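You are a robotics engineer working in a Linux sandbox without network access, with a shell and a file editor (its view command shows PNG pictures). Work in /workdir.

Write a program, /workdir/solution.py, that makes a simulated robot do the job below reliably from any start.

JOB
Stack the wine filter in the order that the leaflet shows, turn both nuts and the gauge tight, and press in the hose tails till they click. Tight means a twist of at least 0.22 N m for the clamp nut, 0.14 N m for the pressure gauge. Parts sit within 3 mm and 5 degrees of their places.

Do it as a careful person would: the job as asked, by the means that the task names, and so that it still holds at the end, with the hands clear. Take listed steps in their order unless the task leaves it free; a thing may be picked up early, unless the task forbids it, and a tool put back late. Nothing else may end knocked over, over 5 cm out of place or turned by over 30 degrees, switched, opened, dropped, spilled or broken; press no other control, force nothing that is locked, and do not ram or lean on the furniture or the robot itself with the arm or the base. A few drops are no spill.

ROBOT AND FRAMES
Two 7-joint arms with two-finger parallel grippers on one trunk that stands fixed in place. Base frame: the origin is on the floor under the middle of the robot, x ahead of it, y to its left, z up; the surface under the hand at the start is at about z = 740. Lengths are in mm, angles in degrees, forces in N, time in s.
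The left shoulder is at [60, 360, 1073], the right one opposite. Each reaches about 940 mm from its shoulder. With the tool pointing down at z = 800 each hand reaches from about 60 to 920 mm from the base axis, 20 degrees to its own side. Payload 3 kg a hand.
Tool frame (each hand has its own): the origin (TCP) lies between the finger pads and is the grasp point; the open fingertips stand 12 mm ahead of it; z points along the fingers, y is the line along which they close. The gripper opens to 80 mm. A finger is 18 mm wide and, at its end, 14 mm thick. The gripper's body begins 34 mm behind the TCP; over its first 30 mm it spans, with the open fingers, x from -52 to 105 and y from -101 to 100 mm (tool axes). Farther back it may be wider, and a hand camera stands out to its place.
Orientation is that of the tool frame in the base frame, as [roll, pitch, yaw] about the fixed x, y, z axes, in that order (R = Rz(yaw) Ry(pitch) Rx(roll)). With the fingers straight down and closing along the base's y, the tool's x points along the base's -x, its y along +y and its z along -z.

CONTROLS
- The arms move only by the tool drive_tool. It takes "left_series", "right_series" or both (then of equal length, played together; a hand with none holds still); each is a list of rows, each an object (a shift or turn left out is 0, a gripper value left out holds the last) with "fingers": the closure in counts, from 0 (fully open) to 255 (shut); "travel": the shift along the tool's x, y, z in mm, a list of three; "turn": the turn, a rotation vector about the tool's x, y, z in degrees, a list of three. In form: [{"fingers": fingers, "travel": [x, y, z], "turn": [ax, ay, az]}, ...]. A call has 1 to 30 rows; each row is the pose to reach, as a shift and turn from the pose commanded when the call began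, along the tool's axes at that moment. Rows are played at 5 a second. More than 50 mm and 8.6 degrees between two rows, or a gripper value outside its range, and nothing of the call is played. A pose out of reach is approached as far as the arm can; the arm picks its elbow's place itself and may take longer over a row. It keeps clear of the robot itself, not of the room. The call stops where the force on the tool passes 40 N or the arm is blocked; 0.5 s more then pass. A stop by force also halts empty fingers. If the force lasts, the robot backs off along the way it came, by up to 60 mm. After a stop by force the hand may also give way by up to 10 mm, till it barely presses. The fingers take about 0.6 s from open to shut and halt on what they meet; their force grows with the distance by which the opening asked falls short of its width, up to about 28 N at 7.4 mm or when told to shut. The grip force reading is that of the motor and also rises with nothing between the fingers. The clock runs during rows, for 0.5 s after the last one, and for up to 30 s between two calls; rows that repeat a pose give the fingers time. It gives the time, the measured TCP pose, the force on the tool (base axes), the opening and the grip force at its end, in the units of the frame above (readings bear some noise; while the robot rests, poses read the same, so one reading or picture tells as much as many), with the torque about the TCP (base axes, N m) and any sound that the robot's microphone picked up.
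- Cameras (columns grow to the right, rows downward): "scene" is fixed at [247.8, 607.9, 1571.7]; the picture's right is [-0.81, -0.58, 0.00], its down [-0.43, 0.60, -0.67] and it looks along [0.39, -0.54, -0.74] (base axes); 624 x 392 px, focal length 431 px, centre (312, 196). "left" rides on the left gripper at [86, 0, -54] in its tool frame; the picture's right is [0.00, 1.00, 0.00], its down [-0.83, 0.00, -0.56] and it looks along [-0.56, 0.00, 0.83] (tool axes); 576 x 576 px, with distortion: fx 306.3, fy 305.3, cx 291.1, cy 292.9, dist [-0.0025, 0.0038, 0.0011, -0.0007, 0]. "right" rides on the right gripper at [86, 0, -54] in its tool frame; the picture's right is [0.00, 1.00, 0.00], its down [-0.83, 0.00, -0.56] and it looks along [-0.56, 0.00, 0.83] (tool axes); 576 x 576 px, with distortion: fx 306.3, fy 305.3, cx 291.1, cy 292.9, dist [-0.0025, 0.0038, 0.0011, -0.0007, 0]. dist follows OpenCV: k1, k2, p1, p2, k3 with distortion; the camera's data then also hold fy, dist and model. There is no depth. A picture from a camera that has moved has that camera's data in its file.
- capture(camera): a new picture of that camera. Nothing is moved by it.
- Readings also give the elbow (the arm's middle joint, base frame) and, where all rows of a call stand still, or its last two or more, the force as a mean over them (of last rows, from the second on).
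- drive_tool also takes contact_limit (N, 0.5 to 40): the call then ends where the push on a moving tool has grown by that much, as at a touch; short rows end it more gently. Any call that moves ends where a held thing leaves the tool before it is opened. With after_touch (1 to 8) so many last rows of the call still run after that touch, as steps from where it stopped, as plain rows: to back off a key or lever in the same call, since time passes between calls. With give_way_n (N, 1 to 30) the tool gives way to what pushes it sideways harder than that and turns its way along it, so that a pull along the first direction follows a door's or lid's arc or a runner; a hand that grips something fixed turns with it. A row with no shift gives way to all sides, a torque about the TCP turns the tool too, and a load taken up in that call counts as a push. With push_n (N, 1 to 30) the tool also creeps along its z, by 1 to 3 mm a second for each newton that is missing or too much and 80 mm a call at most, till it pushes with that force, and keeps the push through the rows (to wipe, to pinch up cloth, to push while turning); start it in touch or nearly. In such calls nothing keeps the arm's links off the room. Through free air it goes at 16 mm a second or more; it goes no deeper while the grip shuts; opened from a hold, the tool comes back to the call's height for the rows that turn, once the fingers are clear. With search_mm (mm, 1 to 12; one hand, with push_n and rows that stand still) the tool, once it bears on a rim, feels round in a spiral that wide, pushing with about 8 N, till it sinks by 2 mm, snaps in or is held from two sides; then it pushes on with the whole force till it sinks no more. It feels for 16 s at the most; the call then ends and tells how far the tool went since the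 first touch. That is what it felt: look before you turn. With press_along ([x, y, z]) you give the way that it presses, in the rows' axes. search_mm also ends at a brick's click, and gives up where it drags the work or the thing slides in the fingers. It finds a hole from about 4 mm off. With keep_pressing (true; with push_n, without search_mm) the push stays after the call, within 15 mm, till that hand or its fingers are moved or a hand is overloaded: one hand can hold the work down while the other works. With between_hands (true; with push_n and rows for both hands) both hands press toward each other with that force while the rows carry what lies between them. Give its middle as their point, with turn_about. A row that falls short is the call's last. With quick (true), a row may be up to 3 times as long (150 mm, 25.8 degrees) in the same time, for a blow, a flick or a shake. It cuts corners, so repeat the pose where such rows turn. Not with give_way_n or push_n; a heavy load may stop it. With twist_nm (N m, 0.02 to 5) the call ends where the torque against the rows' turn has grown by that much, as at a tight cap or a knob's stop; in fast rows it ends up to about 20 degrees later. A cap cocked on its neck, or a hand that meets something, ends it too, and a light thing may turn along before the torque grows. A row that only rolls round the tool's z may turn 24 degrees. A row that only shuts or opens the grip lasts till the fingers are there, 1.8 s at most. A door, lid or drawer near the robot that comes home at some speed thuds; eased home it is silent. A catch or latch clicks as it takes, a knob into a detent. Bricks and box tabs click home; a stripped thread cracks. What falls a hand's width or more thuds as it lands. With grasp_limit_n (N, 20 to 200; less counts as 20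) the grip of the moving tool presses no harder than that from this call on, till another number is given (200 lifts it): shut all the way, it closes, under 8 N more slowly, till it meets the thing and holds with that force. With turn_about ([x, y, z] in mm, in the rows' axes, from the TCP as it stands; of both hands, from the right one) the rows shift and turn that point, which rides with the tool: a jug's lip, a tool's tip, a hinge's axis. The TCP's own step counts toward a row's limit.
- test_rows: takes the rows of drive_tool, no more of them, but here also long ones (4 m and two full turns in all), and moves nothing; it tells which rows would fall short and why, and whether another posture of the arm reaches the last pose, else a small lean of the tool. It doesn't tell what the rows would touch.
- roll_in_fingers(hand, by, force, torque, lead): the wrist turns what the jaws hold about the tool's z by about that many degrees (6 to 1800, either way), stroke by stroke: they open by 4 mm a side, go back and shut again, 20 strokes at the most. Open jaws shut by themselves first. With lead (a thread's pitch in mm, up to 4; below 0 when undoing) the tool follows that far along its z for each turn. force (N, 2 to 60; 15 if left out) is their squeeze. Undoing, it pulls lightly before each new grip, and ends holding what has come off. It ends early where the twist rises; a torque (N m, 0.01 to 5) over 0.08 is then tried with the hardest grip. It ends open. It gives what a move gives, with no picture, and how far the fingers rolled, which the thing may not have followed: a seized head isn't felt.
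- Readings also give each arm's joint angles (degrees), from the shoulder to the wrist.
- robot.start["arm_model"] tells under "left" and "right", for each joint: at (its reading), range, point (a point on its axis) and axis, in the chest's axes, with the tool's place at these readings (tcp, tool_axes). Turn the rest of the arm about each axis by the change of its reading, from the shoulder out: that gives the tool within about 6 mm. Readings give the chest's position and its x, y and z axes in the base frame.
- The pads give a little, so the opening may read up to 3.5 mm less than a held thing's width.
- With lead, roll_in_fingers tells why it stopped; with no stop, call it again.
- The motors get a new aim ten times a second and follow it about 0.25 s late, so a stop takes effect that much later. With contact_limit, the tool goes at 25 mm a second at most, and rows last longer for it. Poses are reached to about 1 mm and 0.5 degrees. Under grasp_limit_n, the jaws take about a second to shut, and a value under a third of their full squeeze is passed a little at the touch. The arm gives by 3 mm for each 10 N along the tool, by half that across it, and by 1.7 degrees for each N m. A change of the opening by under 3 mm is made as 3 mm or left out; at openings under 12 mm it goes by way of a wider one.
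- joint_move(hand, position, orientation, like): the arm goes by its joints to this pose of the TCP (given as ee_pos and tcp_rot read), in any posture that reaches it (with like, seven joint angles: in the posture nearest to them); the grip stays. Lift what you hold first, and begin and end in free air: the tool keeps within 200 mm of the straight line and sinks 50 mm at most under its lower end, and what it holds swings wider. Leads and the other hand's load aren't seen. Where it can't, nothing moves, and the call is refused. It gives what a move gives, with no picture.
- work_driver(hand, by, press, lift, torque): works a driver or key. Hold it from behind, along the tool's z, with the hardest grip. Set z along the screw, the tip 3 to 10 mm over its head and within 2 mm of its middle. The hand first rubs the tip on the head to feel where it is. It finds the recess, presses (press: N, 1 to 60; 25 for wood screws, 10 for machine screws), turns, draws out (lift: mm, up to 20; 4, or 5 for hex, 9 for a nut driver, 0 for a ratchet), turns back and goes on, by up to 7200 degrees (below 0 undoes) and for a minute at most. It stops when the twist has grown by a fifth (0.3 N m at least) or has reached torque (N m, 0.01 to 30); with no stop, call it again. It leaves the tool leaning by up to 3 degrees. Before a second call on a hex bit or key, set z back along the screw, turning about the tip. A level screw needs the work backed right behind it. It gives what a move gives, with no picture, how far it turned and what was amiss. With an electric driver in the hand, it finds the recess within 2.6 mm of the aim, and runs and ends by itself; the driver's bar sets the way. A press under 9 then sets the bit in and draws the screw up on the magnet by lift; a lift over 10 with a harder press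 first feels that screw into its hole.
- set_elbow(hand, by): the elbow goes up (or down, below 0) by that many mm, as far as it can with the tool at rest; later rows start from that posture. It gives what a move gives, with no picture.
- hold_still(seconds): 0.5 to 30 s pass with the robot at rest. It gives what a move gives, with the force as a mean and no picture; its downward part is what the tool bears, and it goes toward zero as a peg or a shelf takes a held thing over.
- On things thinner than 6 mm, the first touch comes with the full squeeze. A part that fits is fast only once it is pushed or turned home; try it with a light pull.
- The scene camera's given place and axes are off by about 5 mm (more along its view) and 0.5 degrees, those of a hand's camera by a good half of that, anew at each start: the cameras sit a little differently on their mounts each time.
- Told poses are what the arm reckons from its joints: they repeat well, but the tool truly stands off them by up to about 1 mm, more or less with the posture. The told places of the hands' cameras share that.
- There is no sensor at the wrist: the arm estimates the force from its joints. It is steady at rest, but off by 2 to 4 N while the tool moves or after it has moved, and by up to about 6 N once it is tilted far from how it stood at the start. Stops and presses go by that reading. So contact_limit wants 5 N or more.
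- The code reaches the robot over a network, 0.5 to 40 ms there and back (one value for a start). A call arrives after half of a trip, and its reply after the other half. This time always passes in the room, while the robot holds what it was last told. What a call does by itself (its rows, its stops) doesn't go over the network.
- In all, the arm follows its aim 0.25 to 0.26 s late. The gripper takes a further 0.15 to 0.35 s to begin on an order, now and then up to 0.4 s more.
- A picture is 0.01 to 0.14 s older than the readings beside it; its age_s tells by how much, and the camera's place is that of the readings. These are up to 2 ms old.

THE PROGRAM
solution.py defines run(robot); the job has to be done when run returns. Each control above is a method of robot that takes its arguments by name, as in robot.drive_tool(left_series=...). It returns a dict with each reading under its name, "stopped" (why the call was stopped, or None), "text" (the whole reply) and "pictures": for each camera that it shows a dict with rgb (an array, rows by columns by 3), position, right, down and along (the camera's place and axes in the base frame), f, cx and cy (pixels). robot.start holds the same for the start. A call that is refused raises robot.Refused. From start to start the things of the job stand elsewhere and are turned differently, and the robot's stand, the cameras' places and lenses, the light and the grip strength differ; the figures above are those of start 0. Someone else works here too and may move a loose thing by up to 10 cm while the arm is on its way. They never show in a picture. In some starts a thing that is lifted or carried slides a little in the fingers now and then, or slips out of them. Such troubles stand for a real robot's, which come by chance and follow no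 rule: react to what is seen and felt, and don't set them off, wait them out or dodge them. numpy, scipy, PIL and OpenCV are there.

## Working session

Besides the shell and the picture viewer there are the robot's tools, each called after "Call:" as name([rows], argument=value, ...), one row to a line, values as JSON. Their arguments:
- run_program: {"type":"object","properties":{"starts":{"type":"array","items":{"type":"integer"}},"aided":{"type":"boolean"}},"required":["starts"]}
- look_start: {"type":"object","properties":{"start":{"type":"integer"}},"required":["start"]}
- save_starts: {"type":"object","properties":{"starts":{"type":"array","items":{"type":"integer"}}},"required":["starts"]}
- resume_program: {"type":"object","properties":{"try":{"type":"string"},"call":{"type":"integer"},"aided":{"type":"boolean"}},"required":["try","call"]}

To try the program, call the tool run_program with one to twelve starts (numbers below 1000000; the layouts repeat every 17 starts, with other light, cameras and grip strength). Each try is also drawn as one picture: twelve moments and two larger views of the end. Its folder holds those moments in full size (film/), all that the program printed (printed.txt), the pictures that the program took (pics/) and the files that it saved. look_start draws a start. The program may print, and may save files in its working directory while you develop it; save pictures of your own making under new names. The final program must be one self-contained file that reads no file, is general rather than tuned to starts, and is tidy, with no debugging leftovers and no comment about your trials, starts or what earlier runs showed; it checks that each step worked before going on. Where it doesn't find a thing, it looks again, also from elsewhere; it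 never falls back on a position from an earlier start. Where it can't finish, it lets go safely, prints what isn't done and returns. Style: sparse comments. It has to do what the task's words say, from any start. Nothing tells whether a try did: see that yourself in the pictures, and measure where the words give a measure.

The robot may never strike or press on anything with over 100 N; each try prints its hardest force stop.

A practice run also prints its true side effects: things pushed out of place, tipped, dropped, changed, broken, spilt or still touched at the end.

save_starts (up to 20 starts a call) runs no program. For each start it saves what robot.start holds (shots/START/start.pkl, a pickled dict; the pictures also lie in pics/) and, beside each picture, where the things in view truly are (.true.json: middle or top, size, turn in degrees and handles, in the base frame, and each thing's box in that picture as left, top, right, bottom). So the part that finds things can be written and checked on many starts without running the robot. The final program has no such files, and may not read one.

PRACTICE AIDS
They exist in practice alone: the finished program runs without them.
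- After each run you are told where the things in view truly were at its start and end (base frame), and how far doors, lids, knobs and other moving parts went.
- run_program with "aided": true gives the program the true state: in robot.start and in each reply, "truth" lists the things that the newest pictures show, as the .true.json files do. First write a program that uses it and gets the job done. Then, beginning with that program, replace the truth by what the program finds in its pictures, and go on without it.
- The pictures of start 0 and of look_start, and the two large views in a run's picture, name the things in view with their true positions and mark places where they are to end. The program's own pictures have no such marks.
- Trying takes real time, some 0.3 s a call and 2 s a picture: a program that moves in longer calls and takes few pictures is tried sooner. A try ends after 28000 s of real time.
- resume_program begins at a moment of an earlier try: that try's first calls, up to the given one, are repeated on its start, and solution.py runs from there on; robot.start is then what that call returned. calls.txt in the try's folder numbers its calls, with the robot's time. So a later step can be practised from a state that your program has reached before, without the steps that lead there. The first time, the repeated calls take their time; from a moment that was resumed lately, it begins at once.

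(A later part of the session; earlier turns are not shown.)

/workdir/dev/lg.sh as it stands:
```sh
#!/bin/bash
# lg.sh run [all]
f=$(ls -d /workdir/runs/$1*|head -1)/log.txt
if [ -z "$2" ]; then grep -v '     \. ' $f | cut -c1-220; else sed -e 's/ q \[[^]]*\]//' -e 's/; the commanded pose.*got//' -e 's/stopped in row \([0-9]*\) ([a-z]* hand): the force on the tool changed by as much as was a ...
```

```bash
cd /workdir; for r in 023_start125 023_start128; do echo "=== $r"; dev/lg.sh $r | grep -E "PLAN|SETBACK|calibrated" | cut -c1-200 | tail -32; done
```

```text
=== 023_start125
[461|682] PLAN red tail [714.67  37.25 750.8 ] 793.09 (left [715.67  37.3  754.58]y-176.8l[-0.56  9.98] 21.60 9 [400.71  -0.71 754.58]y135.0l[7.07 7.07]) stopover [382.32  17.68 750.8 ]r[ 35.18  84.92
[462|682] SETBACK the arms can't reach the red tail
[462|682] PLAN red tail [714.67  37.25 750.8 ] 818.09 (left [715.67  37.3  754.58]y-176.8l[-0.56  9.98] 21.60 9 [400.71  -0.71 754.58]y135.0l[7.07 7.07]) stopover [382.32  17.68 750.8 ]r[ 35.18  84.92
[463|682] PLAN red tail [714.67  37.25 750.8 ] 843.09 (left [715.67  37.3  754.58]y-176.8l[-0.56  9.98] 21.60 9 [400.71  -0.71 754.58]y135.0l[7.07 7.07]) stopover [382.32  17.68 750.8 ]r[ 35.18  84.92
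[464|682] PLAN red tail [714.67  37.25 750.8 ] 868.09 (left [715.67  37.3  754.58]y-176.8l[-0.56  9.98] 21.60 9 [400.71  -0.71 754.58]y135.0l[7.07 7.07]) stopover [382.32  17.68 750.8 ]r[ 35.18  84.92
[465|682] PLAN red tail [714.67  37.25 750.8 ] 893.09 (left [715.67  37.3  754.58]y-176.8l[-0.56  9.98] 21.60 9 [400.71  -0.71 754.58]y135.0l[7.07 7.07]) stopover [382.32  17.68 750.8 ]r[ 35.18  84.92
[466|682] PLAN red tail [714.67  37.25 750.8 ] 918.09 (left [715.67  37.3  754.58]y-176.8l[-0.56  9.98] 21.60 9 [400.71  -0.71 754.58]y135.0l[7.07 7.07]) stopover [382.32  17.68 750.8 ]r[ 35.18  84.92
[467|682] SETBACK the arms can't reach the red tail
[467|682] PLAN red tail [714.67  37.25 750.8 ] 943.09 (left [715.67  37.3  754.58]y-176.8l[-0.56  9.98] 21.60 9 [400.71  -0.71 754.58]y135.0l[7.07 7.07]) stopover [382.32  17.68 750.8 ]r[ 35.18  84.92
[468|682] PLAN red tail [714.67  37.25 750.8 ] 968.09 (left [715.67  37.3  754.58]y-176.8l[-0.56  9.98] 21.60 9 [400.71  -0.71 754.58]y135.0l[7.07 7.07]) stopover [382.32  17.68 750.8 ]r[ 35.18  84.92
[469|682] PLAN red tail [714.67  37.25 750.8 ] 993.09 (left [715.67  37.3  754.58]y-176.8l[-0.56  9.98] 21.60 9 [400.71  -0.71 754.58]y135.0l[7.07 7.07]) stopover [382.32  17.68 750.8 ]r[ 35.18  84.92
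[470|682] PLAN red tail [714.67  37.25 750.8 ] 1018.09 (left [715.67  37.3  754.58]y-176.8l[-0.56  9.98] 21.60 9 [400.71  -0.71 754.58]y135.0l[7.07 7.07]) stopover [382.32  17.68 750.8 ]r[ 35.18  84.9
[471|682] PLAN red tail [714.67  37.25 750.8 ] 1043.09 (left [715.67  37.3  754.58]y-176.8l[-0.56  9.98] 21.60 9 [400.71  -0.71 754.58]y135.0l[7.07 7.07]) stopover [382.32  17.68 750.8 ]r[ 35.18  84.9
[472|682] SETBACK the arms can't reach the red tail
[472|682] PLAN red tail [714.67  37.25 750.8 ] 1068.09 (left [715.67  37.3  754.58]y-176.8l[-0.56  9.98] 21.60 9 [400.71  -0.71 754.58]y135.0l[7.07 7.07]) stopover [382.32  17.68 750.8 ]r[ 35.18  84.9
[473|682] PLAN red tail [714.67  37.25 750.8 ] 1093.09 (left [715.67  37.3  754.58]y-176.8l[-0.56  9.98] 21.60 9 [400.71  -0.71 754.58]y135.0l[7.07 7.07]) stopover [382.32  17.68 750.8 ]r[ 35.18  84.9
[474|682] PLAN red tail [714.67  37.25 750.8 ] 1118.09 (left [715.67  37.3  754.58]y-176.8l[-0.56  9.98] 21.60 9 [400.71  -0.71 754.58]y135.0l[7.07 7.07]) stopover [382.32  17.68 750.8 ]r[ 35.18  84.9
[475|682] PLAN red tail [714.67  37.25 750.8 ] 1143.09 (left [715.67  37.3  754.58]y-176.8l[-0.56  9.98] 21.60 9 [400.71  -0.71 754.58]y135.0l[7.07 7.07]) stopover [382.32  17.68 750.8 ]r[ 35.18  84.9
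[476|682] PLAN red tail [714.67  37.25 750.8 ] 1168.09 (left [715.67  37.3  754.58]y-176.8l[-0.56  9.98] 21.60 9 [400.71  -0.71 754.58]y135.0l[7.07 7.07]) stopover [382.32  17.68 750.8 ]r[ 35.18  84.9
[477|682] SETBACK the arms can't reach the red tail
[477|682] PLAN red tail [714.67  37.25 750.8 ] 1193.09 (left [715.67  37.3  754.58]y-176.8l[-0.56  9.98] 21.60 9 [400.71  -0.71 754.58]y135.0l[7.07 7.07]) stopover [382.32  17.68 750.8 ]r[ 35.18  84.9
[478|682] PLAN red tail [714.67  37.25 750.8 ] 1218.09 (left [715.67  37.3  754.58]y-176.8l[-0.56  9.98] 21.60 9 [400.71  -0.71 754.58]y135.0l[7.07 7.07]) stopover [382.32  17.68 750.8 ]r[ 35.18  84.9
[479|682] PLAN red tail [714.67  37.25 750.8 ] 1243.09 (left [715.67  37.3  754.58]y-176.8l[-0.56  9.98] 21.60 9 [400.71  -0.71 754.58]y135.0l[7.07 7.07]) stopover [382.32  17.68 750.8 ]r[ 35.18  84.9
[480|682] PLAN red tail [714.67  37.25 750.8 ] 1268.09 (left [715.67  37.3  754.58]y-176.8l[-0.56  9.98] 21.60 9 [400.71  -0.71 754.58]y135.0l[7.07 7.07]) stopover [382.32  17.68 750.8 ]r[ 35.18  84.9
[481|682] PLAN red tail [714.67  37.25 750.8 ] 1293.09 (left [715.67  37.3  754.58]y-176.8l[-0.56  9.98] 21.60 9 [400.71  -0.71 754.58]y135.0l[7.07 7.07]) stopover [382.32  17.68 750.8 ]r[ 35.18  84.9
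[482|682] SETBACK the arms can't reach the red tail
[482|682] PLAN red tail [714.67  37.25 750.8 ] 1318.09 (left [715.67  37.3  754.58]y-176.8l[-0.56  9.98] 21.60 9 [400.71  -0.71 754.58]y135.0l[7.07 7.07]) stopover [382.32  17.68 750.8 ]r[ 35.18  84.9
[483|682] PLAN red tail [714.67  37.25 750.8 ] 1343.09 (left [715.67  37.3  754.58]y-176.8l[-0.56  9.98] 21.60 9 [400.71  -0.71 754.58]y135.0l[7.07 7.07]) stopover [382.32  17.68 750.8 ]r[ 35.18  84.9
[484|682] PLAN red tail [714.67  37.25 750.8 ] 1368.09 (left [715.67  37.3  754.58]y-176.8l[-0.56  9.98] 21.60 9 [400.71  -0.71 754.58]y135.0l[7.07 7.07]) stopover [382.32  17.68 750.8 ]r[ 35.18  84.9
[485|682] PLAN red tail [714.67  37.25 750.8 ] 1393.09 (left [715.67  37.3  754.58]y-176.8l[-0.56  9.98] 21.60 9 [400.71  -0.71 754.58]y135.0l[7.07 7.07]) stopover [382.32  17.68 750.8 ]r[ 35.18  84.9
[486|682] PLAN red tail [714.67  37.25 750.8 ] 1418.09 (left [715.67  37.3  754.58]y-176.8l[-0.56  9.98] 21.60 9 [400.71  -0.71 754.58]y135.0l[7.07 7.07]) stopover [382.32  17.68 750.8 ]r[ 35.18  84.9
[487|682] SETBACK the arms can't reach the red tail
=== 023_start128
[28|46] calibrated left [ 3.21 -0.57  1.83] [-0.2   0.46 -0.07] base [663.04  50.25 739.14]r[ 0.   -0.03 -0.06] [0.83 0.78 0.81 0.79 0.82]
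[39|70] calibrated right [ 3.16  0.5  -1.81] [ 0.16 -0.29 -0.1 ] base [661.96  50.39 741.3 ]r[0.12 0.06 0.09] [0.87 0.8  0.4  0.81 0.85]
[39|70] SETBACK the filter's base moved while it was being measured
[67|116] calibrated left [ 2.99 -0.23  1.54] [-0.15  0.52 -0.03] base [663.32  50.48 739.56]r[ 0.03 -0.03 -0.03] [0.84 0.76 0.76 0.77 0.8 ]
[78|140] calibrated right [ 2.61  0.23 -1.04] [ 0.17 -0.19 -0.25] base [661.72  50.82 740.31]r[0.21 0.16 0.22] [0.87 0.77 0.46 0.78 0.74]
[79|151] PLAN white disc [ 669.67 -252.18  759.25] 11.00 (right [ 669.67 -252.18  764.  ]y135.0l[0. 0.] 47 9 [661.82  50.7  786.11]y30.2l[0.21 0.17]) stopover None
[108|188] PLAN blue plate [649.   383.09 747.4 ] 6.58 (left [649.   383.09 754.5 ]y10.4l[0. 0.] 58 9 [661.94  50.7  786.48]y-74.7l[0.01 0.02]) stopover None
[129|221] PLAN white disc [ 593.29 -286.37  759.25] 15.54 (right [ 593.29 -286.37  764.  ]y45.0l[0. 0.] 47 9 [663.42  50.46 800.57]y44.9l[ 0.03 -0.01]) stopover None
[154|256] PLAN yellow plate [666.92 578.35 747.4 ] 8.87 (left [666.92 578.35 754.5 ]y52.1l[0. 0.] 58 9 [662.28  50.66 801.56]y-74.6l[0.02 0.01]) stopover None
[175|290] PLAN black disc [ 599.58 -353.8   759.25] 10.99 (right [ 599.58 -353.8   764.  ]y-0.0l[0. 0.] 47 9 [663.48  50.39 815.54]y44.9l[ 0.03 -0.01]) stopover None
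[201|324] PLAN blue plate [673.95 282.51 747.4 ] 13.98 (left [673.95 282.51 754.5 ]y-17.9l[0. 0.] 58 9 [661.89  50.66 816.45]y-104.9l[0.02 0.02]) stopover None
[222|358] PLAN brown disc [ 664.28 -318.51  759.25] 10.16 (right [ 664.28 -318.51  764.  ]y45.0l[0. 0.] 47 9 [663.55  50.46 830.37]y44.9l[-0.02 -0.02]) stopover None
[247|395] PLAN yellow plate [684.2  200.69 747.4 ] 14.20 (left [684.2  200.69 754.5 ]y18.6l[0. 0.] 58 9 [662.17  50.73 831.29]y-74.6l[0.02 0.01]) stopover None
[268|428] PLAN brown disc [ 600.22 -212.14  759.25] 10.68 (right [ 600.22 -212.14  764.  ]y135.0l[0. 0.] 47 9 [663.37  50.35 845.54]y44.9l[0.01 0.02]) stopover None
[279|451] SETBACK the right arm fell short
[289|467] PLAN brown disc [440.    40.   742.25] 3.47 (right [440.   40.  753.2]y90.0l[0. 0.] 47 9 [661.16  50.55 851.  ]y45.2l[-0.    0.03]) stopover None
[299|481] SETBACK the right arm fell short
[306|493] SETBACK the right arm fell short
[309|498] SETBACK the right arm fell short
[313|503] PLAN brown disc [440.    40.   742.25] 3.47 (right [440.   40.  753.2]y90.0l[0. 0.] 47 9 [661.28  50.5  850.92]y45.3l[0.01 0.04]) stopover None
[323|517] SETBACK the right arm fell short
[330|530] SETBACK the right arm fell short
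[333|535] SETBACK the right arm fell short
[337|540] PLAN brown disc [440.    40.   742.25] 3.47 (right [440.   40.  753.2]y90.0l[0. 0.] 47 9 [661.4   50.33 850.87]y45.3l[-0.01  0.04]) stopover None
[342|547] SETBACK the brown disc has moved
[344|553] SETBACK the right arm fell short
[347|558] SETBACK the right arm fell short
[355|572] PLAN brown disc [372.63 107.45 742.25] 3.31 (right [372.63 107.45 753.2 ]y105.0l[0. 0.] 47 9 [661.35  50.32 850.88]y45.3l[-0.    0.04]) stopover None
[365|588] SETBACK the right arm fell short
[372|600] SETBACK the right arm fell short
```

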